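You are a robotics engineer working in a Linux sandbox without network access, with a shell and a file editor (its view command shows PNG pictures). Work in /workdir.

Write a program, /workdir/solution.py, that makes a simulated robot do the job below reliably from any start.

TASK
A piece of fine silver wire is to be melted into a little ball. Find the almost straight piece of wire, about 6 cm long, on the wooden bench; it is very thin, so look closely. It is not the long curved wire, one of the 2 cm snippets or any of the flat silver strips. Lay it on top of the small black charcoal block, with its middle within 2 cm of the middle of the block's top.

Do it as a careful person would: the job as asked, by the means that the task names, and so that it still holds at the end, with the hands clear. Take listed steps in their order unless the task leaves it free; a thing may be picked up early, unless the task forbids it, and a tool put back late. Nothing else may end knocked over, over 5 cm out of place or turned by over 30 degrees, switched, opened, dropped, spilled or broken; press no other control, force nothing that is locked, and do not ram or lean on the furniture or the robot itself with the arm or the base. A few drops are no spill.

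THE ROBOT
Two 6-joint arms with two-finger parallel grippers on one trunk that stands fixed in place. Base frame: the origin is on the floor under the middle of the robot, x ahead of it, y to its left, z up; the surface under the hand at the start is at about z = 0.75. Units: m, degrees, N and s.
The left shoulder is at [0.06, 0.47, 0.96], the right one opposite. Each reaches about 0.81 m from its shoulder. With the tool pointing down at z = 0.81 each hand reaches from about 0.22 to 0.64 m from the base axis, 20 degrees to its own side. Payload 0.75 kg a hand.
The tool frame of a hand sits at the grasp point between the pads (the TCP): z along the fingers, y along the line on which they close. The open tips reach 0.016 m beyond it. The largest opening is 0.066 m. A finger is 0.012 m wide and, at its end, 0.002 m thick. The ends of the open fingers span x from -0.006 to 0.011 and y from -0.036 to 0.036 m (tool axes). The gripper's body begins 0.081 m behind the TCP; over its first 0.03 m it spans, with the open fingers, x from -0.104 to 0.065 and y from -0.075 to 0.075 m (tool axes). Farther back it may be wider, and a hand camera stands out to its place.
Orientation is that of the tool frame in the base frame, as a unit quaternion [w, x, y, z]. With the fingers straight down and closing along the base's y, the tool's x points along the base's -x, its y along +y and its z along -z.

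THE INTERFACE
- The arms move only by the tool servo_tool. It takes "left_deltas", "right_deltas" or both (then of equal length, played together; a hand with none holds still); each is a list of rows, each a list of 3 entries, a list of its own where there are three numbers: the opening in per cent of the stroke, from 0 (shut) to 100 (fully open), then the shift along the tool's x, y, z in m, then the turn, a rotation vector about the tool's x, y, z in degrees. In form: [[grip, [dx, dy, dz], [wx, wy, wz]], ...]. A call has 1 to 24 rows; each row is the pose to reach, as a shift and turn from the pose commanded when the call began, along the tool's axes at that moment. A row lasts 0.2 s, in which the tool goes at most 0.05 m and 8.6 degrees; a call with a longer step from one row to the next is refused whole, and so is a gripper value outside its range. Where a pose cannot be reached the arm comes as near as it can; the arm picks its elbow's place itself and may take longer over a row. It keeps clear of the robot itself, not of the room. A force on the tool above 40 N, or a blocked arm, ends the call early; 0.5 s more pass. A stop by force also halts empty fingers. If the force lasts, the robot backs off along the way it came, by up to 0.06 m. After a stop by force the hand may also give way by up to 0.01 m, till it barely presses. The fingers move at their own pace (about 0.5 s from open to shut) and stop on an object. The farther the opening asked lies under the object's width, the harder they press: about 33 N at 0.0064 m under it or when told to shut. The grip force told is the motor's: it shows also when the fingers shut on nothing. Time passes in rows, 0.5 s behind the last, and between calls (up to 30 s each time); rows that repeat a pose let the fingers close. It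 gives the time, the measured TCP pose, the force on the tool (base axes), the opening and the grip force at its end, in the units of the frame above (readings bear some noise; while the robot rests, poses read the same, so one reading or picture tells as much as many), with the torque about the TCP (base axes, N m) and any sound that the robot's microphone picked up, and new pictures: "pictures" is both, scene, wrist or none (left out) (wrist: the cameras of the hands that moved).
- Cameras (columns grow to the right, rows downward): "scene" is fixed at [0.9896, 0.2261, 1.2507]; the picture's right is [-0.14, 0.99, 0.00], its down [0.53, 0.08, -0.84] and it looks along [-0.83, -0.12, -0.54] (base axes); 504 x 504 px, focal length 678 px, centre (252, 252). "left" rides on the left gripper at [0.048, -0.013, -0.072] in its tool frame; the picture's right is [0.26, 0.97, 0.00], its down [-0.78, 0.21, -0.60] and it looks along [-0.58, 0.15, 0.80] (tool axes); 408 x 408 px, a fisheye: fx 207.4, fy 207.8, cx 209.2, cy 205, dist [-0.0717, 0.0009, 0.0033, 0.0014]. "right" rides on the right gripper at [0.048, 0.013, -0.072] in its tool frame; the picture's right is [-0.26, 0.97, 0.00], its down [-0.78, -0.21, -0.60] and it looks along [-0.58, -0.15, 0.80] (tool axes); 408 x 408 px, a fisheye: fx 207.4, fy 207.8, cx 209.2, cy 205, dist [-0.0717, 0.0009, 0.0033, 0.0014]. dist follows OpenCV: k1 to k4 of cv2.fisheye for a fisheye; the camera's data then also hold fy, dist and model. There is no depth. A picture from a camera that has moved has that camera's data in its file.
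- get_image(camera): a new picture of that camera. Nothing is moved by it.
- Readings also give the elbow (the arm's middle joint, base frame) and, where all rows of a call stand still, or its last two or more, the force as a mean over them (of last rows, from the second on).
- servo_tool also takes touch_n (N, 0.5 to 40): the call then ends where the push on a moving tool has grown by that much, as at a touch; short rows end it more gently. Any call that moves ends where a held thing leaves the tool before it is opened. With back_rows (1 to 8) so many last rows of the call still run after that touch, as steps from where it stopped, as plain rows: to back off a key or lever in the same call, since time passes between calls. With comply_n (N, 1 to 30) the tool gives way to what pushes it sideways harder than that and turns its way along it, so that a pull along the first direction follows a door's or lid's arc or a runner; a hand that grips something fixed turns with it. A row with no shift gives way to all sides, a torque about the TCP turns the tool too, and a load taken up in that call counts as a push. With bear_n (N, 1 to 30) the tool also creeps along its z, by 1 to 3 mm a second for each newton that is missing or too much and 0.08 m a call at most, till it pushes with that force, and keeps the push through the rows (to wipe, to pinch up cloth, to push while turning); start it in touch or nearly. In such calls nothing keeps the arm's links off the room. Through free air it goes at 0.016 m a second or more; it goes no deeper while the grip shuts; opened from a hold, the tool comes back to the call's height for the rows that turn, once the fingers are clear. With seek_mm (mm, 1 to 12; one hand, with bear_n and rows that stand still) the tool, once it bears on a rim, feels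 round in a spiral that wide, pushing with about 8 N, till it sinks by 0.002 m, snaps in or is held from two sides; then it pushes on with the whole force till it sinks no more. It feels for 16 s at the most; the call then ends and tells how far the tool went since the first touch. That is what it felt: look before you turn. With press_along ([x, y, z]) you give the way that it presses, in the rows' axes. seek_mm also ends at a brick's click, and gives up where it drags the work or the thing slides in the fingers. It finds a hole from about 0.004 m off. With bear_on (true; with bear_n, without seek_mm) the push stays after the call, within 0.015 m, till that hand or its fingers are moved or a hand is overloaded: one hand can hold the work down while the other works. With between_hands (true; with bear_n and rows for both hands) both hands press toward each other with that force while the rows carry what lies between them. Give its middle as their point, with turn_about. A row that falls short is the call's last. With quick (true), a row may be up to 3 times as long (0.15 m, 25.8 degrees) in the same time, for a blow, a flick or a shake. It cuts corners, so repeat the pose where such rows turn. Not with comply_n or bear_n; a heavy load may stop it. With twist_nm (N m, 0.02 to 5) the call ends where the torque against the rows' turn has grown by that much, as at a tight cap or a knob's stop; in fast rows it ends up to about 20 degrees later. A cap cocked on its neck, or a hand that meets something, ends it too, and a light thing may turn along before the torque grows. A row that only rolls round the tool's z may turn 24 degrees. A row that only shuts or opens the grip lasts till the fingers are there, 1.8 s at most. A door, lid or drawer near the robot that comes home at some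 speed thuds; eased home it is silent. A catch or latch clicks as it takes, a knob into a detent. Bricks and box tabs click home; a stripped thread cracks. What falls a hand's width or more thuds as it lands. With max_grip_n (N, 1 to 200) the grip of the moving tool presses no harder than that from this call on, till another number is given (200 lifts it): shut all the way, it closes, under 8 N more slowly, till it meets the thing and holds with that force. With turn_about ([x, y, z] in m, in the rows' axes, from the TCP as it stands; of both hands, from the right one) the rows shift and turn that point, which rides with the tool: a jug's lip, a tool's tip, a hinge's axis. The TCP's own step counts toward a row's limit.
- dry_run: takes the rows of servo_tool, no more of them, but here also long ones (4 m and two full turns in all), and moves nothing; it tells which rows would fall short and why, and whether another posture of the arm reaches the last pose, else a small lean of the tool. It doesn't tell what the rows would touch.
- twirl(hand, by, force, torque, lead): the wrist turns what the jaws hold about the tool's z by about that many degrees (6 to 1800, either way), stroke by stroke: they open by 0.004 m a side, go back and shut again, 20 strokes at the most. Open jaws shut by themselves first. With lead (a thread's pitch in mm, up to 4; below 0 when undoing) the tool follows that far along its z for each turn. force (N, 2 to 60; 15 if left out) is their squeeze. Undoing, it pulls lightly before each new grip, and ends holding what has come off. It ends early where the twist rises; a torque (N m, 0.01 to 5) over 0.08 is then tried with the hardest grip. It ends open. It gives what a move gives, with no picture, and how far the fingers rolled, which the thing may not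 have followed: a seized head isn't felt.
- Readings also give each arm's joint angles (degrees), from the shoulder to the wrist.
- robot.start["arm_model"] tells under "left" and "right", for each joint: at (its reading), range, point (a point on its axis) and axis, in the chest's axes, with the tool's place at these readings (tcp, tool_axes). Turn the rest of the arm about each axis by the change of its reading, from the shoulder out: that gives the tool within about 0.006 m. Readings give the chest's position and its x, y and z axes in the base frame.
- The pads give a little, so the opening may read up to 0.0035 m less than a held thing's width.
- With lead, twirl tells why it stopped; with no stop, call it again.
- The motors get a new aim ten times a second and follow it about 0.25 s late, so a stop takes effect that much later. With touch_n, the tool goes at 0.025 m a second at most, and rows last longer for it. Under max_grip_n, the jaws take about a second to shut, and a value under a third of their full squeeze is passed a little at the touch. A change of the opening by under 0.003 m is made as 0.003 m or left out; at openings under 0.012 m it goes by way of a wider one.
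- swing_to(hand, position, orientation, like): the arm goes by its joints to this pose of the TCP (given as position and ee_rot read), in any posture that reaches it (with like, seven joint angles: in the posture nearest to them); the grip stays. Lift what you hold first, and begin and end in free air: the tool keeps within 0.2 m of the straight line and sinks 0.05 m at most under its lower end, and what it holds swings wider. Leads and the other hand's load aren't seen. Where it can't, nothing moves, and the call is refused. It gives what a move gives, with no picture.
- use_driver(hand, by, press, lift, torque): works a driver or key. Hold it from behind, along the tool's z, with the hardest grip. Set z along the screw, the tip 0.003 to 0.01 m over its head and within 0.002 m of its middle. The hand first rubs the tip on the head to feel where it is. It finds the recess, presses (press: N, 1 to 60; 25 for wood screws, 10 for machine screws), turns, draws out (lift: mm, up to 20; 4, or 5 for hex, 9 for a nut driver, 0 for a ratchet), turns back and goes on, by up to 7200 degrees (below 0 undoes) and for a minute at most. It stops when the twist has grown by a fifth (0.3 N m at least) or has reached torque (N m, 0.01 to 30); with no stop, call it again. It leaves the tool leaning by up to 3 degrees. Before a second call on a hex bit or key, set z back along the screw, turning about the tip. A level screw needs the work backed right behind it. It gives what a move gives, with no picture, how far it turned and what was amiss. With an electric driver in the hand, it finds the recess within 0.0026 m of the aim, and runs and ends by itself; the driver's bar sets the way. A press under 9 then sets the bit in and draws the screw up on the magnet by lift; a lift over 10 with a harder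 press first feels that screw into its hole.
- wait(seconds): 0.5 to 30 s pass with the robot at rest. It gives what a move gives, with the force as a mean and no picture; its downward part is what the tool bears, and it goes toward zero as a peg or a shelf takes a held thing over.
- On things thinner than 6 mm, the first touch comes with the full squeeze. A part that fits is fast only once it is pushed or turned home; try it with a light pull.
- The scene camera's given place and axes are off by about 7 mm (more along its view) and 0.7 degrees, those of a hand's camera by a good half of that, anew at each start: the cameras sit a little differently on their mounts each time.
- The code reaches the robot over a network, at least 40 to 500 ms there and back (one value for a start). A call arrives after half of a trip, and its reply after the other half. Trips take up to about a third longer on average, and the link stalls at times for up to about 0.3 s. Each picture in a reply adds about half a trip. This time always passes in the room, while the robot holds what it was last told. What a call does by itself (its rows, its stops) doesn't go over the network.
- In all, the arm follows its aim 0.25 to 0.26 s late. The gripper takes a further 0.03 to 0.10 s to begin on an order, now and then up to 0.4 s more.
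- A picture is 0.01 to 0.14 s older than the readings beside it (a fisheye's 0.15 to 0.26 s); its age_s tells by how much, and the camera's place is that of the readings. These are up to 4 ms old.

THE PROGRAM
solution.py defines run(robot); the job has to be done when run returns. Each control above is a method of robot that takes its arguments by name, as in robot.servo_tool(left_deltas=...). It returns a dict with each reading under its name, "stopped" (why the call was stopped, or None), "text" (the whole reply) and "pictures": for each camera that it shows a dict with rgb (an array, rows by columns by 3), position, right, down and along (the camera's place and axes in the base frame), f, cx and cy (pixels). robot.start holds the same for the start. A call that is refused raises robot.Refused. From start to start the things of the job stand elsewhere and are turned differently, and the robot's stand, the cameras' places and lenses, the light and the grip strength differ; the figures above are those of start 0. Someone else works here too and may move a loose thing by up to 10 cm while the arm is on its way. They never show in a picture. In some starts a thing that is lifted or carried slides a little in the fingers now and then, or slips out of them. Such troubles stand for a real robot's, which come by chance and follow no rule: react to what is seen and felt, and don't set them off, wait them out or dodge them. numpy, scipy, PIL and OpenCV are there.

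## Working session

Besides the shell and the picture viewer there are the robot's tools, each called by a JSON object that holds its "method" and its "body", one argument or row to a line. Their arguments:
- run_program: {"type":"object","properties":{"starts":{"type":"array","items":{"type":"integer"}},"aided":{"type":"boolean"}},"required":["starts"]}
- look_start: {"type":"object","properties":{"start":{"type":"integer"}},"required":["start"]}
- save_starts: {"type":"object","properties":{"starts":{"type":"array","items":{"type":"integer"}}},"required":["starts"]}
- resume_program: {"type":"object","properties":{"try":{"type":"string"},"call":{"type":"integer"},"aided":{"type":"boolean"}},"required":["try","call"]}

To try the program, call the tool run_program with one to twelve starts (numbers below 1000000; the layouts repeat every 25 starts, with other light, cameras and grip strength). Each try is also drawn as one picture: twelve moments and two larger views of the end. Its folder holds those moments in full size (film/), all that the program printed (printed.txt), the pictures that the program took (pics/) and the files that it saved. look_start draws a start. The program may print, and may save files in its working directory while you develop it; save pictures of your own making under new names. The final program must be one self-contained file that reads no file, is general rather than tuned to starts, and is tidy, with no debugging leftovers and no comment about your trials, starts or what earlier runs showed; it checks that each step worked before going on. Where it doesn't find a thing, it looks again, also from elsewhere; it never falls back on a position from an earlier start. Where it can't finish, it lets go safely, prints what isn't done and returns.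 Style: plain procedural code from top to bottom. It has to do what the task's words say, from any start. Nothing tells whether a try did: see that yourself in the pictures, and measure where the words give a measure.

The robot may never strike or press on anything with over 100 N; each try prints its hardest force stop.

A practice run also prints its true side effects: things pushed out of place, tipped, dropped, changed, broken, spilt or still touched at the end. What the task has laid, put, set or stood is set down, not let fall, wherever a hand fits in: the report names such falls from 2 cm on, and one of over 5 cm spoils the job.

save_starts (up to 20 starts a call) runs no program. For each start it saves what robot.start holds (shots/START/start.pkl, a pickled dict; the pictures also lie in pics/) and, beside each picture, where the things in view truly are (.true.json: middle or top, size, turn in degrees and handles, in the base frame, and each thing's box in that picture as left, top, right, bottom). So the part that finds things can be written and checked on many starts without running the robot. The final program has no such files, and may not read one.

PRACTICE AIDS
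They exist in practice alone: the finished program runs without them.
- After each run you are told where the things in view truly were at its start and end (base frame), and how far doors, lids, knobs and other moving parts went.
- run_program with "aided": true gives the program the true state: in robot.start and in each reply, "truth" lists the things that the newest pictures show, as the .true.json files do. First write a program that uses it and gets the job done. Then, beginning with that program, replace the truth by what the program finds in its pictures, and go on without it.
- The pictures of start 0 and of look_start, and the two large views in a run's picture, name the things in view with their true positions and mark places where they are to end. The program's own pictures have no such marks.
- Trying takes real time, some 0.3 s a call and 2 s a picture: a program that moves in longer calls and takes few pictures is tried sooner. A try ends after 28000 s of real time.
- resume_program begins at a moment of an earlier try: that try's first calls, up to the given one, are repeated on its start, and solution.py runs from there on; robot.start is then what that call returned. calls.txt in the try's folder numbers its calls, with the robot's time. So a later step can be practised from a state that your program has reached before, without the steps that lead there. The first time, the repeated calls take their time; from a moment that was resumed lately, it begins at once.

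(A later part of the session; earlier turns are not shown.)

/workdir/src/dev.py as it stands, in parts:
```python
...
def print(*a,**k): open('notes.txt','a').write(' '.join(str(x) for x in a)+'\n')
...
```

{"method": "run_program", "body": {
  "starts": [300,301,302,303,304,305,306,307,308,309,310,311]
}}

```text
start 300: the program ran to its end; ended at 1234 s after 600 calls; force stops 0; side effects: none; picture: runs/070_start300/film.png
truly, at the start (base frame, m): short silver wire middle [0.541, 0.145, 0.75], turned -90.0 degrees; charcoal block middle [0.501, 0.057, 0.76], turned 32.0 degrees; first silver bezel strip bend middle [0.336, 0.186, 0.75], turned to 0.0 degrees (shut 0.0, open 80.0); second silver bezel strip bend middle [0.345, 0.17, 0.75], turned to 0.0 degrees (shut 0.0, open 80.0); silver bezel strip middle [0.328, 0.204, 0.751], turned -90.0 degrees; third silver bezel strip bend middle [0.352, 0.154, 0.751], turned to 0.0 degrees (shut 0.0, open 80.0); fourth silver bezel strip bend middle [0.358, 0.141, 0.752], turned to 0.0 degrees (shut 0.0, open 80.0); long silver offcut middle [0.38, 0.231, 0.75], turned -90.0 degrees; soldering pick middle [0.434, 0.177, 0.754], turned 43.0 degrees; short silver offcut middle [0.394, 0.228, 0.75], turned -90.0 degrees; brass tweezers middle [0.44, 0.221, 0.755], turned 46.0 degrees; brass tweezers arm middle [0.439, 0.227, 0.755], turned to -0.0 degrees (shut 0.0, open 4.0); torch igniter button middle [0.585, -0.075, 0.897], slid to -0.0 (shut 0.0, open 0.005); silver star plate middle [0.464, 0.143, 0.75], turned -90.0 degrees; thin silver offcut middle [0.447, 0.086, 0.75], turned -90.0 degrees; silver star plate middle [0.47, 0.115, 0.75], turned -90.0 degrees
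truly, at the end (base frame, m): short silver wire middle [0.5, 0.059, 0.77], turned 4.0 degrees; charcoal block middle [0.501, 0.057, 0.76], turned 32.0 degrees; torch igniter button middle [0.585, -0.075, 0.897], slid to -0.0 (shut 0.0, open 0.005); red stone middle [0.475, 0.114, 0.752], turned -60.0 degrees; silver star plate middle [0.47, 0.115, 0.75], turned -90.0 degrees; butane blowtorch middle [0.585, -0.059, 0.821], turned -90.0 degrees; thin silver offcut middle [0.447, 0.086, 0.75], turned -90.0 degrees; purple stone middle [0.466, 0.142, 0.752], turned -90.0 degrees; silver star plate middle [0.464, 0.143, 0.75], turned -90.0 degrees; silver star plate middle [0.487, 0.176, 0.75], turned -90.0 degrees; first long silver wire bend middle [0.417, 0.064, 0.75], turned to -0.0 degrees (shut 0.0, open 80.0); long silver wire middle [0.403, 0.096, 0.75], turned -90.0 degrees; soldering pick middle [0.434, 0.177, 0.754], turned 43.0 degrees; lilac case lid middle [0.728, 0.096, 0.822], turned to -0.0 degrees (shut 0.0, open 105.0); third hand swivel middle [0.61, 0.271, 0.818], turned to 0.0 degrees (shut -80.0, open 80.0); brass tweezers middle [0.44, 0.221, 0.755], turned 46.0 degrees
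truly, parts that move: first silver bezel strip bend turns from 0 (shut) to 80 (open) degrees: 0 at the start, 0 to 0 on the way, 0 at the end; second silver bezel strip bend turns from 0 (shut) to 80 (open) degrees: 0 at the start, 0 to 0 on the way, 0 at the end; third silver bezel strip bend turns from 0 (shut) to 80 (open) degrees: 0 at the start, 0 to 0 on the way, 0 at the end; fourth silver bezel strip bend turns from 0 (shut) to 80 (open) degrees: 0 at the start, 0 to 0 on the way, 0 at the end; brass tweezers arm turns from 0 (shut) to 4 (open) degrees: -0 at the start, -0 to -0 on the way, -0 at the end; torch igniter button slides from 0 (shut) to 5 (open) mm: -0 at the start, -0 to -0 on the way, -0 at the end; third hand jaw turns from 0 (shut) to 10 (open) degrees: -0 at the start, -0 to -0 on the way, -0 at the end; torch gas knob turns from 0 (shut) to 120 (open) degrees: 0 at the start, 0 to 0 on the way, 0 at the end
Done: the wire lies on the charcoal block.

start 301: the program ran to its end; ended at 244 s after 141 calls; force stops 0; side effects: none; picture: runs/070_start301/film.png
truly, at the start (base frame, m): short silver wire middle [0.316, 0.023, 0.75], turned -90.0 degrees; charcoal block middle [0.568, 0.169, 0.76], turned 11.0 degrees; brass tweezers arm middle [0.439, 0.227, 0.755], turned to -0.0 degrees (shut 0.0, open 4.0); brass tweezers middle [0.44, 0.221, 0.755], turned 46.0 degrees; short silver offcut middle [0.394, 0.228, 0.75], turned -90.0 degrees; long silver offcut middle [0.38, 0.231, 0.75], turned -90.0 degrees; soldering pick middle [0.434, 0.177, 0.754], turned 43.0 degrees; silver bezel strip middle [0.328, 0.204, 0.751], turned -90.0 degrees; first silver bezel strip bend middle [0.336, 0.186, 0.75],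 turned to 0.0 degrees (shut 0.0, open 80.0); second silver bezel strip bend middle [0.345, 0.17, 0.75], turned to 0.0 degrees (shut 0.0, open 80.0); third silver bezel strip bend middle [0.352, 0.154, 0.751], turned to 0.0 degrees (shut 0.0, open 80.0); third hand jaw middle [0.58, 0.339, 0.826], turned to -0.0 degrees (shut 0.0, open 10.0); silver star plate middle [0.486, 0.176, 0.75], turned -90.0 degrees; fourth silver bezel strip bend middle [0.358, 0.141, 0.752], turned to 0.0 degrees (shut 0.0, open 80.0); third hand arm middle [0.59, 0.301, 0.818], turned to 0.0 degrees (shut -25.0, open 50.0); silver star plate middle [0.464, 0.144, 0.75], turned -90.0 degrees
truly, at the end (base frame, m): short silver wire middle [0.572, 0.169, 0.77], turned 173.0 degrees; charcoal block middle [0.568, 0.169, 0.76], turned 11.0 degrees; third hand swivel middle [0.61, 0.271, 0.818], turned to 0.0 degrees (shut -80.0, open 80.0); third hand arm middle [0.59, 0.301, 0.818], turned to 0.0 degrees (shut -25.0, open 50.0); lilac case lid middle [0.728, 0.097, 0.822], turned to -0.0 degrees (shut 0.0, open 105.0); third hand jaw middle [0.58, 0.339, 0.826], turned to -0.0 degrees (shut 0.0, open 10.0); third hand stand middle [0.61, 0.272, 0.781], turned -90.0 degrees; steel heat shield middle [0.711, 0.245, 0.785], turned -90.0 degrees; silver star plate middle [0.486, 0.176, 0.75], turned -90.0 degrees; lilac case middle [0.728, 0.097, 0.784], turned -90.0 degrees; silver star plate middle [0.464, 0.144, 0.75], turned -90.0 degrees; silver star plate middle [0.47, 0.115, 0.75], turned -90.0 degrees; torch igniter button middle [0.585, -0.075, 0.897], slid to -0.0 (shut 0.0, open 0.005); brass tweezers arm middle [0.439, 0.227, 0.755], turned to -0.0 degrees (shut 0.0, open 4.0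); brass tweezers middle [0.44, 0.221, 0.755], turned 46.0 degrees; soldering pick middle [0.434, 0.177, 0.754], turned 43.0 degrees
truly, parts that move: brass tweezers arm turns from 0 (shut) to 4 (open) degrees: -0 at the start, -0 to -0 on the way, -0 at the end; first silver bezel strip bend turns from 0 (shut) to 80 (open) degrees: 0 at the start, 0 to 0 on the way, 0 at the end; second silver bezel strip bend turns from 0 (shut) to 80 (open) degrees: 0 at the start, 0 to 0 on the way, 0 at the end; third silver bezel strip bend turns from 0 (shut) to 80 (open) degrees: 0 at the start, 0 to 0 on the way, 0 at the end; third hand jaw turns from 0 (shut) to 10 (open) degrees: -0 at the start, -0 to -0 on the way, -0 at the end; fourth silver bezel strip bend turns from 0 (shut) to 80 (open) degrees: 0 at the start, 0 to 0 on the way, 0 at the end; third hand arm turns from -25 (shut) to 50 (open) degrees: 0 at the start, 0 to 0 on the way, 0 at the end; torch igniter button slides from 0 (shut) to 5 (open) mm: -0 at the start, -0 to -0 on the way, -0 at the end
Done: the wire lies on the charcoal block.

start 302: the program ran to its end; ended at 570 s after 324 calls; force stops 0; side effects: none; picture: runs/070_start302/film.png
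truly, at the start (base frame, m): short silver wire middle [0.354, 0.12, 0.75], turned -90.0 degrees; charcoal block middle [0.488, 0.017, 0.76], turned -32.0 degrees; torch igniter button middle [0.585, -0.075, 0.897], slid to -0.0 (shut 0.0, open 0.005); torch gas knob middle [0.585, -0.1, 0.875], turned to 0.0 degrees (shut 0.0, open 120.0); butane blowtorch middle [0.585, -0.059, 0.821], turned -90.0 degrees; silver bezel strip middle [0.328, 0.204, 0.751], turned -90.0 degrees; thin silver offcut middle [0.447, 0.086, 0.75], turned -90.0 degrees; long silver offcut middle [0.38, 0.231, 0.75], turned -90.0 degrees; narrow silver ring middle [0.515, -0.18, 0.756], turned -90.0 degrees; first silver bezel strip bend middle [0.336, 0.186, 0.75], turned to 0.0 degrees (shut 0.0, open 80.0); short silver offcut middle [0.394, 0.228, 0.75], turned -90.0 degrees; second silver bezel strip bend middle [0.345, 0.17, 0.75], turned to 0.0 degrees (shut 0.0, open 80.0); brass tweezers middle [0.44, 0.221, 0.755], turned 46.0 degrees; third silver bezel strip bend middle [0.352, 0.154, 0.751], turned to 0.0 degrees (shut 0.0, open 80.0); brass tweezers arm middle [0.439, 0.227, 0.755], turned to -0.0 degrees (shut 0.0, open 4.0); fourth silver bezel strip bend middle [0.358, 0.141, 0.752], turned to 0.0 degrees (shut 0.0, open 80.0)
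truly, at the end (base frame, m): short silver wire middle [0.488, 0.011, 0.77], turned 12.0 degrees; charcoal block middle [0.488, 0.017, 0.76], turned -32.0 degrees; torch gas knob middle [0.585, -0.1, 0.875], turned to 0.0 degrees (shut 0.0, open 120.0); butane blowtorch middle [0.585, -0.059, 0.821], turned -90.0 degrees; thin silver offcut middle [0.447, 0.086, 0.75], turned -90.0 degrees; red stone middle [0.475, 0.114, 0.752], turned -60.0 degrees; white stone middle [0.47, 0.113, 0.751], turned -90.0 degrees; silver star plate middle [0.47, 0.115, 0.75], turned -90.0 degrees; blue stone middle [0.468, 0.115, 0.751], turned -90.0 degrees; silver star plate middle [0.464, 0.143, 0.75], turned -90.0 degrees; lilac case lid middle [0.728, 0.096, 0.822], turned to -0.0 degrees (shut 0.0, open 105.0); soldering pick middle [0.434, 0.177, 0.754], turned 43.0 degrees; narrow silver ring middle [0.515, -0.18, 0.756], turned -90.0 degrees; wide silver ring middle [0.56, -0.18, 0.76], turned -90.0 degrees; lilac case middle [0.729, 0.096, 0.784], turned -90.0 degrees; fourth silver bezel strip bend middle [0.353, 0.141, 0.752], turned to 0.0 degrees (shut 0.0, open 80.0)
truly, parts that move: torch igniter button slides from 0 (shut) to 5 (open) mm: -0 at the start, -0 to -0 on the way, -0 at the end; torch gas knob turns from 0 (shut) to 120 (open) degrees: 0 at the start, 0 to 0 on the way, 0 at the end; first silver bezel strip bend turns from 0 (shut) to 80 (open) degrees: 0 at the start, 0 to 0 on the way, 0 at the end; second silver bezel strip bend turns from 0 (shut) to 80 (open) degrees: 0 at the start, 0 to 0 on the way, 0 at the end; third silver bezel strip bend turns from 0 (shut) to 80 (open) degrees: 0 at the start, 0 to 0 on the way, 0 at the end; brass tweezers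 arm turns from 0 (shut) to 4 (open) degrees: -0 at the start, -0 to -0 on the way, -0 at the end; fourth silver bezel strip bend turns from 0 (shut) to 80 (open) degrees: 0 at the start, 0 to 0 on the way, 0 at the end; third hand jaw turns from 0 (shut) to 10 (open) degrees: -0 at the start, -0 to -0 on the way, -0 at the end
Done: the wire lies on the charcoal block.

start 303: the program ran to its end; ended at 270 s after 148 calls; force stops 0; side effects: none; picture: runs/070_start303/film.png
truly, at the start (base frame, m): short silver wire middle [0.345, -0.005, 0.75], turned -90.0 degrees; charcoal block middle [0.613, 0.098, 0.76], turned 180.0 degrees; brass tweezers arm middle [0.439, 0.227, 0.755], turned to -0.0 degrees (shut 0.0, open 4.0); brass tweezers middle [0.44, 0.221, 0.755], turned 46.0 degrees; third hand arm middle [0.59, 0.301, 0.818], turned to 0.0 degrees (shut -25.0, open 50.0); third hand jaw middle [0.58, 0.339, 0.826], turned to -0.0 degrees (shut 0.0, open 10.0); third hand swivel middle [0.61, 0.271, 0.818], turned to 0.0 degrees (shut -80.0, open 80.0); short silver offcut middle [0.394, 0.228, 0.75], turned -90.0 degrees; silver star plate middle [0.486, 0.176, 0.75], turned -90.0 degrees; soldering pick middle [0.434, 0.177, 0.754], turned 43.0 degrees; long silver offcut middle [0.38, 0.231, 0.75], turned -90.0 degrees; silver star plate middle [0.464, 0.144, 0.75], turned -90.0 degrees; torch igniter button middle [0.585, -0.075, 0.897], slid to -0.0 (shut 0.0, open 0.005); torch gas knob middle [0.585, -0.1, 0.875], turned to 0.0 degrees (shut 0.0, open 120.0); silver star plate middle [0.47, 0.115, 0.75], turned -90.0 degrees; first silver bezel strip bend middle [0.336, 0.186, 0.75], turned to 0.0 degrees (shut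 0.0, open 80.0)
truly, at the end (base frame, m): short silver wire middle [0.619, 0.084, 0.768], turned -113.0 degrees; charcoal block middle [0.613, 0.098, 0.76], turned 179.0 degrees; lilac case lid middle [0.731, 0.097, 0.822], turned to -0.0 degrees (shut 0.0, open 105.0); torch igniter button middle [0.585, -0.075, 0.897], slid to -0.0 (shut 0.0, open 0.005); third hand swivel middle [0.61, 0.271, 0.818], turned to 0.0 degrees (shut -80.0, open 80.0); lilac case middle [0.731, 0.097, 0.784], turned -91.0 degrees; steel heat shield middle [0.711, 0.245, 0.785], turned -90.0 degrees; pot lid middle [0.757, 0.187, 0.779], turned -91.0 degrees; third hand arm middle [0.59, 0.301, 0.818], turned to 0.0 degrees (shut -25.0, open 50.0); torch gas knob middle [0.585, -0.1, 0.875], turned to 0.0 degrees (shut 0.0, open 120.0); butane blowtorch middle [0.585, -0.059, 0.821], turned -90.0 degrees; amber stone middle [0.766, 0.067, 0.759], turned -71.0 degrees; third hand stand middle [0.61, 0.272, 0.781], turned -90.0 degrees; onyx stone middle [0.766, 0.037, 0.759], turned -51.0 degrees; third hand jaw middle [0.58, 0.339, 0.826], turned to -0.0 degrees (shut 0.0, open 10.0); silver star plate middle [0.486, 0.176, 0.75], turned -90.0 degrees
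truly, parts that move: brass tweezers arm turns from 0 (shut) to 4 (open) degrees: -0 at the start, -0 to -0 on the way, -0 at the end; third hand arm turns from -25 (shut) to 50 (open) degrees: 0 at the start, 0 to 0 on the way, 0 at the end; third hand jaw turns from 0 (shut) to 10 (open) degrees: -0 at the start, -0 to -0 on the way, -0 at the end; third hand swivel turns from -80 (shut) to 80 (open) degrees: 0 at the start, 0 to 0 on the way, 0 at the end; torch igniter button slides from 0 (shut) to 5 (open) mm: -0 at the start, -0 to -0 on the way, -0 at the end; torch gas knob turns from 0 (shut) to 120 (open) degrees: 0 at the start, 0 to 0 on the way, 0 at the end; first silver bezel strip bend turns from 0 (shut) to 80 (open) degrees: 0 at the start, 0 to 0 on the way, 0 at the end; second silver bezel strip bend turns from 0 (shut) to 80 (open) degrees: 0 at the start, 0 to 0 on the way, 0 at the end
Done: the wire lies on the charcoal block.

start 304: the program ran to its end; ended at 23 s after 18 calls; force stops 0; side effects: none; picture: runs/070_start304/film.png
truly, at the start (base frame, m): charcoal block middle [0.593, 0.199, 0.76], turned -160.0 degrees; soldering pick middle [0.434, 0.227, 0.754], turned 43.0 degrees; brass tweezers middle [0.44, 0.271, 0.755], turned 46.0 degrees; fourth silver bezel strip bend middle [0.358, 0.191, 0.752], turned to 0.0 degrees (shut 0.0, open 80.0); third silver bezel strip bend middle [0.352, 0.204, 0.751], turned to 0.0 degrees (shut 0.0, open 80.0); second silver bezel strip bend middle [0.345, 0.22, 0.75], turned to 0.0 degrees (shut 0.0, open 80.0); short silver offcut middle [0.394, 0.278, 0.75], turned -90.0 degrees; first silver bezel strip bend middle [0.336, 0.236, 0.75], turned to 0.0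 degrees (shut 0.0, open 80.0); long silver offcut middle [0.38, 0.281, 0.75], turned -90.0 degrees; brass tweezers arm middle [0.439, 0.277, 0.755], turned to -0.0 degrees (shut 0.0, open 4.0); silver bezel strip middle [0.328, 0.254, 0.751], turned -90.0 degrees; silver star plate middle [0.464, 0.194, 0.75], turned -90.0 degrees; silver star plate middle [0.486, 0.226, 0.75], turned -90.0 degrees; silver star plate middle [0.47, 0.165, 0.75], turned -90.0 degrees; third hand arm middle [0.59, 0.351, 0.818], turned to 0.0 degrees (shut -25.0, open 50.0); third hand swivel middle [0.61, 0.321, 0.818], turned to 0.0 degrees (shut -80.0, open 80.0)
truly, at the end (base frame, m): charcoal block middle [0.593, 0.199, 0.76], turned -160.0 degrees; brass tweezers middle [0.44, 0.271, 0.755], turned 46.0 degrees; brass tweezers arm middle [0.439, 0.277, 0.755], turned to -0.0 degrees (shut 0.0, open 4.0); silver star plate middle [0.486, 0.226, 0.75], turned -90.0 degrees; third hand swivel middle [0.61, 0.321, 0.818], turned to 0.0 degrees (shut -80.0, open 80.0); third hand arm middle [0.59, 0.351, 0.818], turned to 0.0 degrees (shut -25.0, open 50.0); soldering pick middle [0.434, 0.227, 0.754], turned 43.0 degrees; silver star plate middle [0.464, 0.194, 0.75], turned -90.0 degrees; silver star plate middle [0.47, 0.165, 0.75], turned -90.0 degrees; third hand jaw middle [0.58, 0.389, 0.826], turned to -0.0 degrees (shut 0.0, open 10.0); short silver offcut middle [0.394, 0.278, 0.75], turned -90.0 degrees; long silver offcut middle [0.38, 0.281, 0.75], turned -90.0 degrees; fourth silver bezel strip bend middle [0.358, 0.191, 0.752], turned to 0.0 degrees (shut 0.0, open 80.0); third silver bezel strip bend middle [0.352, 0.204, 0.751], turned to 0.0 degrees (shut 0.0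, open 80.0); second silver bezel strip bend middle [0.345, 0.22, 0.75], turned to 0.0 degrees (shut 0.0, open 80.0); first silver bezel strip bend middle [0.336, 0.236, 0.75], turned to 0.0 degrees (shut 0.0, open 80.0)
truly, parts that move: fourth silver bezel strip bend turns from 0 (shut) to 80 (open) degrees: 0 at the start, 0 to 0 on the way, 0 at the end; third silver bezel strip bend turns from 0 (shut) to 80 (open) degrees: 0 at the start, 0 to 0 on the way, 0 at the end; second silver bezel strip bend turns from 0 (shut) to 80 (open) degrees: 0 at the start, 0 to 0 on the way, 0 at the end; first silver bezel strip bend turns from 0 (shut) to 80 (open) degrees: 0 at the start, 0 to 0 on the way, 0 at the end; brass tweezers arm turns from 0 (shut) to 4 (open) degrees: -0 at the start, -0 to -0 on the way, -0 at the end; third hand arm turns from -25 (shut) to 50 (open) degrees: 0 at the start, 0 to 0 on the way, 0 at the end; third hand swivel turns from -80 (shut) to 80 (open) degrees: 0 at the start, 0 to 0 on the way, 0 at the end; third hand jaw turns from 0 (shut) to 10 (open) degrees: -0 at the start, -0 to -0 on the way, -0 at the end
Not done: the wire is not seen to lie on the block; the hand's camera does not recognise the bench

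start 305: the program ran to its end; ended at 346 s after 175 calls; force stops 0; side effects: none; picture: runs/070_start305/film.png
truly, at the start (base frame, m): short silver wire middle [0.417, 0.021, 0.75], turned -90.0 degrees; charcoal block middle [0.529, 0.084, 0.76], turned -25.0 degrees; third hand jaw middle [0.58, 0.389, 0.826], turned to -0.0 degrees (shut 0.0, open 10.0); torch gas knob middle [0.585, -0.05, 0.875], turned to 0.0 degrees (shut 0.0, open 120.0); third hand arm middle [0.59, 0.351, 0.818], turned to 0.0 degrees (shut -25.0, open 50.0); torch igniter button middle [0.585, -0.025, 0.897], slid to -0.0 (shut 0.0, open 0.005); narrow silver ring middle [0.515, -0.13, 0.756], turned -90.0 degrees; third hand swivel middle [0.61, 0.321, 0.818], turned to 0.0 degrees (shut -80.0, open 80.0); blackened silver ring middle [0.51, -0.162, 0.757], turned -90.0 degrees; brass tweezers arm middle [0.439, 0.277, 0.755], turned to -0.0 degrees (shut 0.0, open 4.0); brass tweezers middle [0.44, 0.271, 0.755], turned 46.0 degrees; steel bench block middle [0.35, -0.25, 0.76], turned -86.0 degrees; short silver offcut middle [0.394, 0.278, 0.75], turned -90.0 degrees; long silver offcut middle [0.38, 0.281, 0.75], turned -90.0 degrees; silver star plate middle [0.487, 0.226, 0.75], turned -90.0 degrees; butane blowtorch middle [0.585, -0.009, 0.821], turned -90.0 degrees
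truly, at the end (base frame, m): short silver wire middle [0.529, 0.082, 0.77], turned 148.0 degrees; charcoal block middle [0.529, 0.084, 0.76], turned -25.0 degrees; torch igniter button middle [0.585, -0.025, 0.897], slid to -0.0 (shut 0.0, open 0.005); torch gas knob middle [0.585, -0.05, 0.875], turned to 0.0 degrees (shut 0.0, open 120.0); butane blowtorch middle [0.585, -0.009, 0.821], turned -90.0 degrees; red stone middle [0.475, 0.164, 0.752], turned -60.0 degrees; silver star plate middle [0.47, 0.165, 0.75], turned -90.0 degrees; silver star plate middle [0.464, 0.193, 0.75], turned -90.0 degrees; silver star plate middle [0.487, 0.226, 0.75], turned -90.0 degrees; lilac case lid middle [0.728, 0.146, 0.822], turned to -0.0 degrees (shut 0.0, open 105.0); soldering pick middle [0.434, 0.227, 0.754], turned 43.0 degrees; silver wire snippet middle [0.495, -0.05, 0.75], turned -20.0 degrees; third hand swivel middle [0.61, 0.321, 0.818], turned to 0.0 degrees (shut -80.0, open 80.0); brass tweezers middle [0.44, 0.271, 0.755], turned 46.0 degrees; brass tweezers arm middle [0.439, 0.277, 0.755], turned to -0.0 degrees (shut 0.0, open 4.0); silver wire snippet middle [0.499, -0.068, 0.75], turned 2.0 degrees
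truly, parts that move: third hand jaw turns from 0 (shut) to 10 (open) degrees: -0 at the start, -0 to -0 on the way, -0 at the end; torch gas knob turns from 0 (shut) to 120 (open) degrees: 0 at the start, 0 to 0 on the way, 0 at the end; third hand arm turns from -25 (shut) to 50 (open) degrees: 0 at the start, 0 to 0 on the way, 0 at the end; torch igniter button slides from 0 (shut) to 5 (open) mm: -0 at the start, -0 to -0 on the way, -0 at the end; third hand swivel turns from -80 (shut) to 80 (open) degrees: 0 at the start, 0 to 0 on the way, 0 at the end; brass tweezers arm turns from 0 (shut) to 4 (open) degrees: -0 at the start, -0 to -0 on the way, -0 at the end; first silver bezel strip bend turns from 0 (shut) to 80 (open) degrees: 0 at the start, 0 to 0 on the way, 0 at the end; second silver bezel strip bend turns from 0 (shut) to 80 (open) degrees: 0 at the start, 0 to 0 on the way, 0 at the end
Done: the wire lies on the charcoal block.

start 306: the program ran to its end; ended at 755 s after 383 calls; force stops 0; side effects: none; picture: runs/070_start306/film.png
truly, at the start (base frame, m): short silver wire middle [0.437, 0.131, 0.75], turned -90.0 degrees; charcoal block middle [0.522, 0.137, 0.76], turned 95.0 degrees; third hand jaw middle [0.58, 0.339, 0.826], turned to -0.0 degrees (shut 0.0, open 10.0); third long silver wire bend middle [0.394, 0.0, 0.75], turned to -0.0 degrees (shut 0.0, open 80.0); third hand arm middle [0.59, 0.301, 0.818], turned to 0.0 degrees (shut -25.0, open 50.0); soldering block middle [0.408, 0.456, 0.786], turned -69.0 degrees; second long silver wire bend middle [0.415, 0.029, 0.75], turned to -0.0 degrees (shut 0.0, open 80.0); soldering board middle [0.451, 0.465, 0.771], turned -90.0 degrees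; third hand swivel middle [0.61, 0.271, 0.818], turned to 0.0 degrees (shut -80.0, open 80.0); wire rack middle [0.443, 0.477, 0.757], turned -90.0 degrees; long silver wire middle [0.403, 0.096, 0.75], turned -90.0 degrees; fourth silver bezel strip bend middle [0.358, 0.141, 0.752], turned to 0.0 degrees (shut 0.0, open 80.0); brass tweezers arm middle [0.439, 0.227, 0.755], turned to -0.0 degrees (shut 0.0, open 4.0); third silver bezel strip bend middle [0.352, 0.154, 0.751], turned to 0.0 degrees (shut 0.0, open 80.0); thin silver offcut middle [0.447, 0.086, 0.75], turned -90.0 degrees; brass tweezers middle [0.44, 0.221, 0.755], turned 46.0 degrees
truly, at the end (base frame, m): short silver wire middle [0.402, -0.015, 0.75], turned -175.0 degrees; charcoal block middle [0.522, 0.137, 0.76], turned 95.0 degrees; third long silver wire bend middle [0.394, 0.0, 0.75], turned to -0.0 degrees (shut 0.0, open 80.0); second long silver wire bend middle [0.415, 0.029, 0.75], turned to -0.0 degrees (shut 0.0, open 80.0); torch igniter button middle [0.585, -0.075, 0.897], slid to -0.0 (shut 0.0, open 0.005); first long silver wire bend middle [0.417, 0.064, 0.75], turned to -0.0 degrees (shut 0.0, open 80.0); long silver wire middle [0.403, 0.096, 0.75], turned -90.0 degrees; thin silver offcut middle [0.447, 0.086, 0.75], turned -90.0 degrees; torch gas knob middle [0.585, -0.1, 0.875], turned to 0.0 degrees (shut 0.0, open 120.0); white stone middle [0.47, 0.113, 0.751], turned -90.0 degrees; red stone middle [0.475, 0.114, 0.752], turned -60.0 degrees; butane blowtorch middle [0.585, -0.059, 0.821], turned -90.0 degrees; silver star plate middle [0.47, 0.115, 0.75], turned -90.0 degrees; fourth silver bezel strip bend middle [0.358, 0.141, 0.752], turned to 0.0 degrees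 (shut 0.0, open 80.0); opal stone middle [0.468, 0.137, 0.751], turned -90.0 degrees; purple stone middle [0.466, 0.143, 0.752], turned -90.0 degrees
truly, parts that move: third hand jaw turns from 0 (shut) to 10 (open) degrees: -0 at the start, -0 to -0 on the way, -0 at the end; third long silver wire bend turns from 0 (shut) to 80 (open) degrees: -0 at the start, -0 to -0 on the way, -0 at the end; third hand arm turns from -25 (shut) to 50 (open) degrees: 0 at the start, 0 to 0 on the way, 0 at the end; second long silver wire bend turns from 0 (shut) to 80 (open) degrees: -0 at the start, -0 to -0 on the way, -0 at the end; third hand swivel turns from -80 (shut) to 80 (open) degrees: 0 at the start, 0 to 0 on the way, 0 at the end; fourth silver bezel strip bend turns from 0 (shut) to 80 (open) degrees: 0 at the start, 0 to 0 on the way, 0 at the end; brass tweezers arm turns from 0 (shut) to 4 (open) degrees: -0 at the start, -0 to -0 on the way, -0 at the end; third silver bezel strip bend turns from 0 (shut) to 80 (open) degrees: 0 at the start, 0 to 0 on the way, 0 at the end
Not done: the wire is not seen to lie on the block; the wire did not stay in the fingers

start 307: the program ran to its end; ended at 279 s after 157 calls; force stops 0; side effects: none; picture: runs/070_start307/film.png
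truly, at the start (base frame, m): short silver wire middle [0.337, 0.201, 0.75], turned -90.0 degrees; charcoal block middle [0.495, 0.158, 0.76], turned 25.0 degrees; torch igniter button middle [0.585, 0.025, 0.897], slid to -0.0 (shut 0.0, open 0.005); torch gas knob middle [0.585, 0.0, 0.875], turned to 0.0 degrees (shut 0.0, open 120.0); third hand jaw middle [0.58, 0.439, 0.826], turned to -0.0 degrees (shut 0.0, open 10.0); narrow silver ring middle [0.515, -0.08, 0.756], turned -90.0 degrees; butane blowtorch middle [0.585, 0.041, 0.821], turned -90.0 degrees; soldering block middle [0.408, 0.556, 0.786], turned -69.0 degrees; blackened silver ring middle [0.51, -0.112, 0.757], turned -90.0 degrees; third hand arm middle [0.59, 0.401, 0.818], turned to 0.0 degrees (shut -25.0, open 50.0); steel bench block middle [0.35, -0.2, 0.76], turned -86.0 degrees; brass tweezers arm middle [0.439, 0.327, 0.755], turned to -0.0 degrees (shut 0.0, open 4.0); long silver offcut middle [0.38, 0.331, 0.75], turned -90.0 degrees; short silver offcut middle [0.394, 0.328, 0.75], turned -90.0 degrees; brass tweezers middle [0.44, 0.321, 0.755], turned 46.0 degrees; long silver wire middle [0.403, 0.196, 0.75], turned -90.0 degrees
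truly, at the end (base frame, m): short silver wire middle [0.495, 0.16, 0.77], turned 10.0 degrees; charcoal block middle [0.495, 0.158, 0.76], turned 25.0 degrees; thin silver offcut middle [0.447, 0.186, 0.75], turned -90.0 degrees; first long silver wire bend middle [0.417, 0.164, 0.75], turned to -0.0 degrees (shut 0.0, open 80.0); red stone middle [0.475, 0.214, 0.752], turned -60.0 degrees; silver star plate middle [0.47, 0.215, 0.75], turned -90.0 degrees; butane blowtorch middle [0.585, 0.041, 0.821], turned -90.0 degrees; long silver wire middle [0.403, 0.196, 0.75], turned -90.0 degrees; opal stone middle [0.468, 0.237, 0.751], turned -90.0 degrees; purple stone middle [0.466, 0.243, 0.752], turned -90.0 degrees; silver star plate middle [0.464, 0.244, 0.75], turned -90.0 degrees; opal stone middle [0.468, 0.248, 0.751], turned -90.0 degrees; green stone middle [0.467, 0.251, 0.751], turned -90.0 degrees; soldering pick middle [0.434, 0.277, 0.754], turned 43.0 degrees; silver star plate middle [0.486, 0.276, 0.75], turned -90.0 degrees; fourth silver bezel strip bend middle [0.358, 0.241, 0.752], turned to 0.0 degrees (shut 0.0, open 80.0)
truly, parts that move: torch igniter button slides from 0 (shut) to 5 (open) mm: -0 at the start, -0 to -0 on the way, -0 at the end; torch gas knob turns from 0 (shut) to 120 (open) degrees: 0 at the start, 0 to 0 on the way, 0 at the end; third hand jaw turns from 0 (shut) to 10 (open) degrees: -0 at the start, -0 to -0 on the way, -0 at the end; third hand arm turns from -25 (shut) to 50 (open) degrees: 0 at the start, 0 to 0 on the way, 0 at the end; brass tweezers arm turns from 0 (shut) to 4 (open) degrees: -0 at the start, -0 to -0 on the way, -0 at the end; third hand swivel turns from -80 (shut) to 80 (open) degrees: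 0 at the start, 0 to 0 on the way, 0 at the end; first silver bezel strip bend turns from 0 (shut) to 80 (open) degrees: 0 at the start, 0 to 0 on the way, 0 at the end; second silver bezel strip bend turns from 0 (shut) to 80 (open) degrees: 0 at the start, 0 to 0 on the way, 0 at the end
Done: the wire lies on the charcoal block.

start 308: the program ran to its end; ended at 460 s after 276 calls; force stops 0; side effects: none; picture: runs/070_start308/film.png
truly, at the start (base frame, m): short silver wire middle [0.518, 0.154, 0.75], turned -90.0 degrees; charcoal block middle [0.606, 0.094, 0.76], turned -169.0 degrees; long silver offcut middle [0.38, 0.231, 0.75], turned -90.0 degrees; short silver offcut middle [0.394, 0.228, 0.75], turned -90.0 degrees; brass tweezers arm middle [0.439, 0.227, 0.755], turned to -0.0 degrees (shut 0.0, open 4.0); brass tweezers middle [0.44, 0.221, 0.755], turned 46.0 degrees; silver bezel strip middle [0.328, 0.204, 0.751], turned -90.0 degrees; first silver bezel strip bend middle [0.336, 0.186, 0.75], turned to 0.0 degrees (shut 0.0, open 80.0); second silver bezel strip bend middle [0.345, 0.17, 0.75], turned to 0.0 degrees (shut 0.0, open 80.0); torch igniter button middle [0.585, -0.075, 0.897], slid to -0.0 (shut 0.0, open 0.005); soldering pick middle [0.434, 0.177, 0.754], turned 43.0 degrees; third silver bezel strip bend middle [0.352, 0.154, 0.751], turned to 0.0 degrees (shut 0.0, open 80.0); torch gas knob middle [0.585, -0.1, 0.875], turned to 0.0 degrees (shut 0.0, open 120.0); fourth silver bezel strip bend middle [0.358, 0.141, 0.752], turned to 0.0 degrees (shut 0.0, open 80.0); soldering block middle [0.409, 0.456, 0.786], turned -69.0 degrees; third hand jaw middle [0.58, 0.339, 0.826], turned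 to -0.0 degrees (shut 0.0, open 10.0)
truly, at the end (base frame, m): short silver wire middle [0.607, 0.088, 0.769], turned -112.0 degrees; charcoal block middle [0.606, 0.094, 0.76], turned -169.0 degrees; torch igniter button middle [0.585, -0.075, 0.897], slid to -0.0 (shut 0.0, open 0.005); torch gas knob middle [0.585, -0.1, 0.875], turned to 0.0 degrees (shut 0.0, open 120.0); butane blowtorch middle [0.585, -0.059, 0.821], turned -90.0 degrees; lilac case lid middle [0.728, 0.096, 0.822], turned to -0.0 degrees (shut 0.0, open 105.0); lilac case middle [0.729, 0.096, 0.784], turned -90.0 degrees; red stone middle [0.475, 0.114, 0.752], turned -60.0 degrees; silver star plate middle [0.47, 0.115, 0.75], turned -90.0 degrees; white stone middle [0.47, 0.113, 0.751], turned -90.0 degrees; blue stone middle [0.468, 0.115, 0.751], turned -90.0 degrees; thin silver offcut middle [0.447, 0.086, 0.75], turned -90.0 degrees; silver star plate middle [0.464, 0.143, 0.75], turned -90.0 degrees; silver star plate middle [0.487, 0.176, 0.75], turned -90.0 degrees; first long silver wire bend middle [0.417, 0.064, 0.75], turned to -0.0 degrees (shut 0.0, open 80.0); second long silver wire bend middle [0.415, 0.029, 0.75], turned to -0.0 degrees (shut 0.0, open 80.0)
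truly, parts that move: brass tweezers arm turns from 0 (shut) to 4 (open) degrees: -0 at the start, -0 to -0 on the way, -0 at the end; first silver bezel strip bend turns from 0 (shut) to 80 (open) degrees: 0 at the start, 0 to 0 on the way, 0 at the end; second silver bezel strip bend turns from 0 (shut) to 80 (open) degrees: 0 at the start, 0 to 0 on the way, 0 at the end; torch igniter button slides from 0 (shut) to 5 (open) mm: -0 at the start, -0 to -0 on the way, -0 at the end; third silver bezel strip bend turns from 0 (shut) to 80 (open) degrees: 0 at the start, 0 to 0 on the way, 0 at the end; torch gas knob turns from 0 (shut) to 120 (open) degrees: 0 at the start, 0 to 0 on the way, 0 at the end; fourth silver bezel strip bend turns from 0 (shut) to 80 (open) degrees: 0 at the start, 0 to 0 on the way, 0 at the end; third hand jaw turns from 0 (shut) to 10 (open) degrees: -0 at the start, -0 to -0 on the way, -0 at the end
Done: the wire lies on the charcoal block.

start 309: the program ran to its end; ended at 1058 s after 634 calls; force stops 1, the hardest at 40 N; side effects: none; picture: runs/070_start309/film.png
truly, at the start (base frame, m): short silver wire middle [0.52, 0.035, 0.75], turned -90.0 degrees; charcoal block middle [0.595, 0.082, 0.76], turned -176.0 degrees; soldering pick middle [0.434, 0.227, 0.754], turned 43.0 degrees; brass tweezers middle [0.44, 0.271, 0.755], turned 46.0 degrees; brass tweezers arm middle [0.439, 0.277, 0.755], turned to -0.0 degrees (shut 0.0, open 4.0); silver star plate middle [0.464, 0.193, 0.75], turned -90.0 degrees; silver star plate middle [0.487, 0.226, 0.75], turned -90.0 degrees; short silver offcut middle [0.394, 0.278, 0.75], turned -90.0 degrees; silver star plate middle [0.47, 0.165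, 0.75], turned -90.0 degrees; long silver offcut middle [0.38, 0.281, 0.75], turned -90.0 degrees; fourth silver bezel strip bend middle [0.358, 0.191, 0.752], turned to 0.0 degrees (shut 0.0, open 80.0); third silver bezel strip bend middle [0.352, 0.204, 0.751], turned to 0.0 degrees (shut 0.0, open 80.0); second silver bezel strip bend middle [0.345, 0.22, 0.75], turned to 0.0 degrees (shut 0.0, open 80.0); thin silver offcut middle [0.447, 0.136, 0.75], turned -90.0 degrees; first silver bezel strip bend middle [0.336, 0.236, 0.75], turned to 0.0 degrees (shut 0.0, open 80.0); silver bezel strip middle [0.328, 0.254, 0.751], turned -90.0 degrees
truly, at the end (base frame, m): short silver wire middle [0.606, 0.073, 0.77], turned -94.0 degrees; charcoal block middle [0.595, 0.082, 0.76], turned -176.0 degrees; third long silver wire bend middle [0.394, 0.05, 0.75], turned to -0.0 degrees (shut 0.0, open 80.0); steel bench block middle [0.35, -0.25, 0.76], turned -86.0 degrees; torch igniter button middle [0.585, -0.025, 0.897], slid to -0.0 (shut 0.0, open 0.005); torch gas knob middle [0.585, -0.05, 0.875], turned to 0.0 degrees (shut 0.0, open 120.0); thin silver offcut middle [0.447, 0.136, 0.75], turned -90.0 degrees; fourth silver bezel strip bend middle [0.358, 0.191, 0.752], turned to 0.0 degrees (shut 0.0, open 80.0); jewellers hammer middle [0.39, -0.369, 0.762], turned 2.0 degrees; blackened silver ring middle [0.51, -0.162, 0.757], turned -90.0 degrees; third silver bezel strip bend middle [0.352, 0.204, 0.751], turned to 0.0 degrees (shut 0.0, open 80.0); butane blowtorch middle [0.585, -0.009, 0.821], turned -90.0 degrees; second silver bezel strip bend middle [0.345, 0.22, 0.75], turned to 0.0 degrees (shut 0.0, open 80.0); silver star plate middle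 [0.47, 0.165, 0.75], turned -90.0 degrees; wide silver ring middle [0.56, -0.13, 0.76], turned -90.0 degrees; first silver bezel strip bend middle [0.336, 0.236, 0.75], turned to 0.0 degrees (shut 0.0, open 80.0)
truly, parts that move: brass tweezers arm turns from 0 (shut) to 4 (open) degrees: -0 at the start, -0 to -0 on the way, -0 at the end; fourth silver bezel strip bend turns from 0 (shut) to 80 (open) degrees: 0 at the start, 0 to 0 on the way, 0 at the end; third silver bezel strip bend turns from 0 (shut) to 80 (open) degrees: 0 at the start, 0 to 0 on the way, 0 at the end; second silver bezel strip bend turns from 0 (shut) to 80 (open) degrees: 0 at the start, 0 to 0 on the way, 0 at the end; first silver bezel strip bend turns from 0 (shut) to 80 (open) degrees: 0 at the start, 0 to 0 on the way, 0 at the end; third hand jaw turns from 0 (shut) to 10 (open) degrees: -0 at the start, -0 to -0 on the way, -0 at the end; torch igniter button slides from 0 (shut) to 5 (open) mm: -0 at the start, -0 to -0 on the way, -0 at the end; torch gas knob turns from 0 (shut) to 120 (open) degrees: 0 at the start, 0 to 0 on the way, 0 at the end
Not done: the wire is not seen to lie on the block; the short wire and the block were not both found on the bench

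start 310: the program ran to its end; ended at 423 s after 211 calls; force stops 0; side effects: none; picture: runs/070_start310/film.png
truly, at the start (base frame, m): short silver wire middle [0.404, 0.121, 0.75], turned -90.0 degrees; charcoal block middle [0.537, 0.136, 0.76], turned -84.0 degrees; long silver offcut middle [0.38, 0.281, 0.75], turned -90.0 degrees; short silver offcut middle [0.394, 0.278, 0.75], turned -90.0 degrees; brass tweezers arm middle [0.439, 0.277, 0.755], turned to -0.0 degrees (shut 0.0, open 4.0); brass tweezers middle [0.44, 0.271, 0.755], turned 46.0 degrees; silver bezel strip middle [0.328, 0.254, 0.751], turned -90.0 degrees; first silver bezel strip bend middle [0.336, 0.236, 0.75], turned to 0.0 degrees (shut 0.0, open 80.0); second silver bezel strip bend middle [0.345, 0.22, 0.75], turned to 0.0 degrees (shut 0.0, open 80.0); soldering pick middle [0.434, 0.227, 0.754], turned 43.0 degrees; third silver bezel strip bend middle [0.352, 0.204, 0.751], turned to 0.0 degrees (shut 0.0, open 80.0); fourth silver bezel strip bend middle [0.358, 0.191, 0.752], turned to 0.0 degrees (shut 0.0, open 80.0); soldering block middle [0.408, 0.506, 0.786], turned -69.0 degrees; third hand jaw middle [0.58, 0.389, 0.826], turned to -0.0 degrees (shut 0.0, open 10.0); silver star plate middle [0.486, 0.226, 0.75], turned -90.0 degrees; third hand arm middle [0.59, 0.351, 0.818], turned to 0.0 degrees (shut -25.0, open 50.0)
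truly, at the end (base frame, m): short silver wire middle [0.534, 0.136, 0.77], turned 69.0 degrees; charcoal block middle [0.537, 0.136, 0.76], turned -84.0 degrees; torch igniter button middle [0.585, -0.025, 0.897], slid to -0.0 (shut 0.0, open 0.005); torch gas knob middle [0.585, -0.05, 0.875], turned to 0.0 degrees (shut 0.0, open 120.0); butane blowtorch middle [0.585, -0.009, 0.821], turned -90.0 degrees; red stone middle [0.475, 0.164, 0.752], turned -60.0 degrees; white stone middle [0.47, 0.163, 0.751], turned -90.0 degrees; silver star plate middle [0.47, 0.165, 0.75], turned -90.0 degrees; thin silver offcut middle [0.447, 0.136, 0.75], turned -90.0 degrees; opal stone middle [0.468, 0.187, 0.751], turned -90.0 degrees; lilac case lid middle [0.728, 0.147, 0.822], turned to -0.0 degrees (shut 0.0, open 105.0); silver star plate middle [0.464, 0.194, 0.75], turned -90.0 degrees; first long silver wire bend middle [0.417, 0.114, 0.75], turned to -0.0 degrees (shut 0.0, open 80.0); second long silver wire bend middle [0.415, 0.079, 0.75], turned to -0.0 degrees (shut 0.0, open 80.0); silver star plate middle [0.486, 0.226, 0.75], turned -90.0 degrees; long silver wire middle [0.403, 0.146, 0.75], turned -90.0 degrees
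truly, parts that move: brass tweezers arm turns from 0 (shut) to 4 (open) degrees: -0 at the start, -0 to -0 on the way, -0 at the end; first silver bezel strip bend turns from 0 (shut) to 80 (open) degrees: 0 at the start, 0 to 0 on the way, 0 at the end; second silver bezel strip bend turns from 0 (shut) to 80 (open) degrees: 0 at the start, 0 to 0 on the way, 0 at the end; third silver bezel strip bend turns from 0 (shut) to 80 (open) degrees: 0 at the start, 0 to 0 on the way, 0 at the end; fourth silver bezel strip bend turns from 0 (shut) to 80 (open) degrees: 0 at the start, 0 to 0 on the way, 0 at the end; third hand jaw turns from 0 (shut) to 10 (open) degrees: -0 at the start, -0 to -0 on the way, -0 at the end; third hand arm turns from -25 (shut) to 50 (open) degrees: 0 at the start, 0 to 0 on the way, 0 at the end; torch igniter button slides from 0 (shut) to 5 (open) mm: -0 at the start, -0 to -0 on the way, -0 at the end
Done: the wire lies on the charcoal block.

start 311: the program ran to its end; ended at 454 s after 260 calls; force stops 0; side effects: none; picture: runs/070_start311/film.png
truly, at the start (base frame, m): short silver wire middle [0.446, 0.06, 0.75], turned -90.0 degrees; charcoal block middle [0.578, 0.056, 0.76], turned 2.0 degrees; second silver bezel strip bend middle [0.345, 0.17, 0.75], turned to 0.0 degrees (shut 0.0, open 80.0); first silver bezel strip bend middle [0.336, 0.186, 0.75], turned to 0.0 degrees (shut 0.0, open 80.0); soldering pick middle [0.434, 0.177, 0.754], turned 43.0 degrees; third silver bezel strip bend middle [0.352, 0.154, 0.751], turned to 0.0 degrees (shut 0.0, open 80.0); brass tweezers middle [0.44, 0.221, 0.755], turned 46.0 degrees; long silver offcut middle [0.38, 0.231, 0.75], turned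 -90.0 degrees; silver bezel strip middle [0.328, 0.204, 0.751], turned -90.0 degrees; short silver offcut middle [0.394, 0.228, 0.75], turned -90.0 degrees; fourth silver bezel strip bend middle [0.358, 0.141, 0.752], turned to 0.0 degrees (shut 0.0, open 80.0); brass tweezers arm middle [0.439, 0.227, 0.755], turned to -0.0 degrees (shut 0.0, open 4.0); silver star plate middle [0.464, 0.143, 0.75], turned -90.0 degrees; silver star plate middle [0.487, 0.176, 0.75], turned -90.0 degrees; silver star plate middle [0.47, 0.115, 0.75], turned -90.0 degrees; thin silver offcut middle [0.447, 0.086, 0.75], turned -90.0 degrees
truly, at the end (base frame, m): short silver wire middle [0.579, 0.051, 0.77], turned 42.0 degrees; charcoal block middle [0.578, 0.056, 0.76], turned 2.0 degrees; torch igniter button middle [0.585, -0.075, 0.897], slid to -0.0 (shut 0.0, open 0.005); lilac case lid middle [0.728, 0.096, 0.822], turned to -0.0 degrees (shut 0.0, open 105.0); torch gas knob middle [0.585, -0.1, 0.875], turned to 0.0 degrees (shut 0.0, open 120.0); butane blowtorch middle [0.585, -0.059, 0.821], turned -90.0 degrees; lilac case middle [0.729, 0.096, 0.784], turned -90.0 degrees; third hand swivel middle [0.61, 0.271, 0.818], turned to 0.0 degrees (shut -80.0, open 80.0); silver star plate middle [0.47, 0.115, 0.75], turned -90.0 degrees; silver star plate middle [0.487, 0.176, 0.75], turned -90.0 degrees; silver star plate middle [0.464, 0.143, 0.75], turned -90.0 degrees; steel heat shield middle [0.712, 0.245, 0.785], turned -90.0 degrees; third hand arm middle [0.59, 0.301, 0.818], turned to 0.0 degrees (shut -25.0, open 50.0); third hand stand middle [0.611, 0.272, 0.781], turned -90.0 degrees; soldering pick middle [0.434, 0.177, 0.754], turned 43.0 degrees; steel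 bench block middle [0.35, -0.3, 0.76], turned -86.0 degrees
truly, parts that move: second silver bezel strip bend turns from 0 (shut) to 80 (open) degrees: 0 at the start, 0 to 0 on the way, 0 at the end; first silver bezel strip bend turns from 0 (shut) to 80 (open) degrees: 0 at the start, 0 to 0 on the way, 0 at the end; third silver bezel strip bend turns from 0 (shut) to 80 (open) degrees: 0 at the start, 0 to 0 on the way, 0 at the end; fourth silver bezel strip bend turns from 0 (shut) to 80 (open) degrees: 0 at the start, 0 to 0 on the way, 0 at the end; brass tweezers arm turns from 0 (shut) to 4 (open) degrees: -0 at the start, -0 to -0 on the way, -0 at the end; third hand jaw turns from 0 (shut) to 10 (open) degrees: -0 at the start, -0 to -0 on the way, -0 at the end; torch igniter button slides from 0 (shut) to 5 (open) mm: -0 at the start, -0 to -0 on the way, -0 at the end; torch gas knob turns from 0 (shut) to 120 (open) degrees: 0 at the start, 0 to 0 on the way, 0 at the end
Done: the wire lies on the charcoal block.
```

```bash
cd /workdir; ls runs/070_start304 runs/070_start304/pics; cat runs/070_start304/calls.txt | cut -c1-200; python3 -c "
import cv2,glob,numpy as np
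fs=sorted(glob.glob('runs/070_start304/pics/*.png')); print(fs)
ims=[cv2.resize(cv2.imread(f),(408,408)) for f in fs][-8:]
while len(ims)%4: ims.append(ims[0]*0)
cv2.imwrite('o.png',np.vstack([np.hstack(ims[i:i+4]) for i in range(0,len(ims),4)]))
"
```

```text
runs/070_start304:
calls.txt
film
film.png
pics
printed.txt
solution.py

runs/070_start304/pics:
000_left.json
000_left.png
000_right.json
000_right.png
000_scene.json
000_scene.png
004_scene.json
004_scene.png
006_left.json
006_left.png
010_left.json
010_left.png
016_left.json
016_left.png
021_left.json
021_left.png
1 2.4 s servo_tool
2 5.2 s servo_tool
3 5.2 s get_image
4 9.8 s servo_tool
5 9.9 s get_image
6 11.2 s servo_tool
7 12.6 s servo_tool
8 12.7 s get_image
9 14.2 s servo_tool
10 15.3 s servo_tool
11 16.3 s servo_tool
12 17.7 s servo_tool
13 17.8 s get_image
14 19.3 s servo_tool
15 20.5 s servo_tool
16 21.9 s servo_tool
17 21.9 s get_image
18 23.4 s servo_tool
['runs/070_start304/pics/000_left.png', 'runs/070_start304/pics/000_right.png', 'runs/070_start304/pics/000_scene.png', 'runs/070_start304/pics/004_scene.png', 'runs/070_start304/pics/006_left.png', 'runs/070_start304/pics/010_left.png', 'runs/070_start304/pics/016_left.png', 'runs/070_start304/pics/021_left.png']
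```

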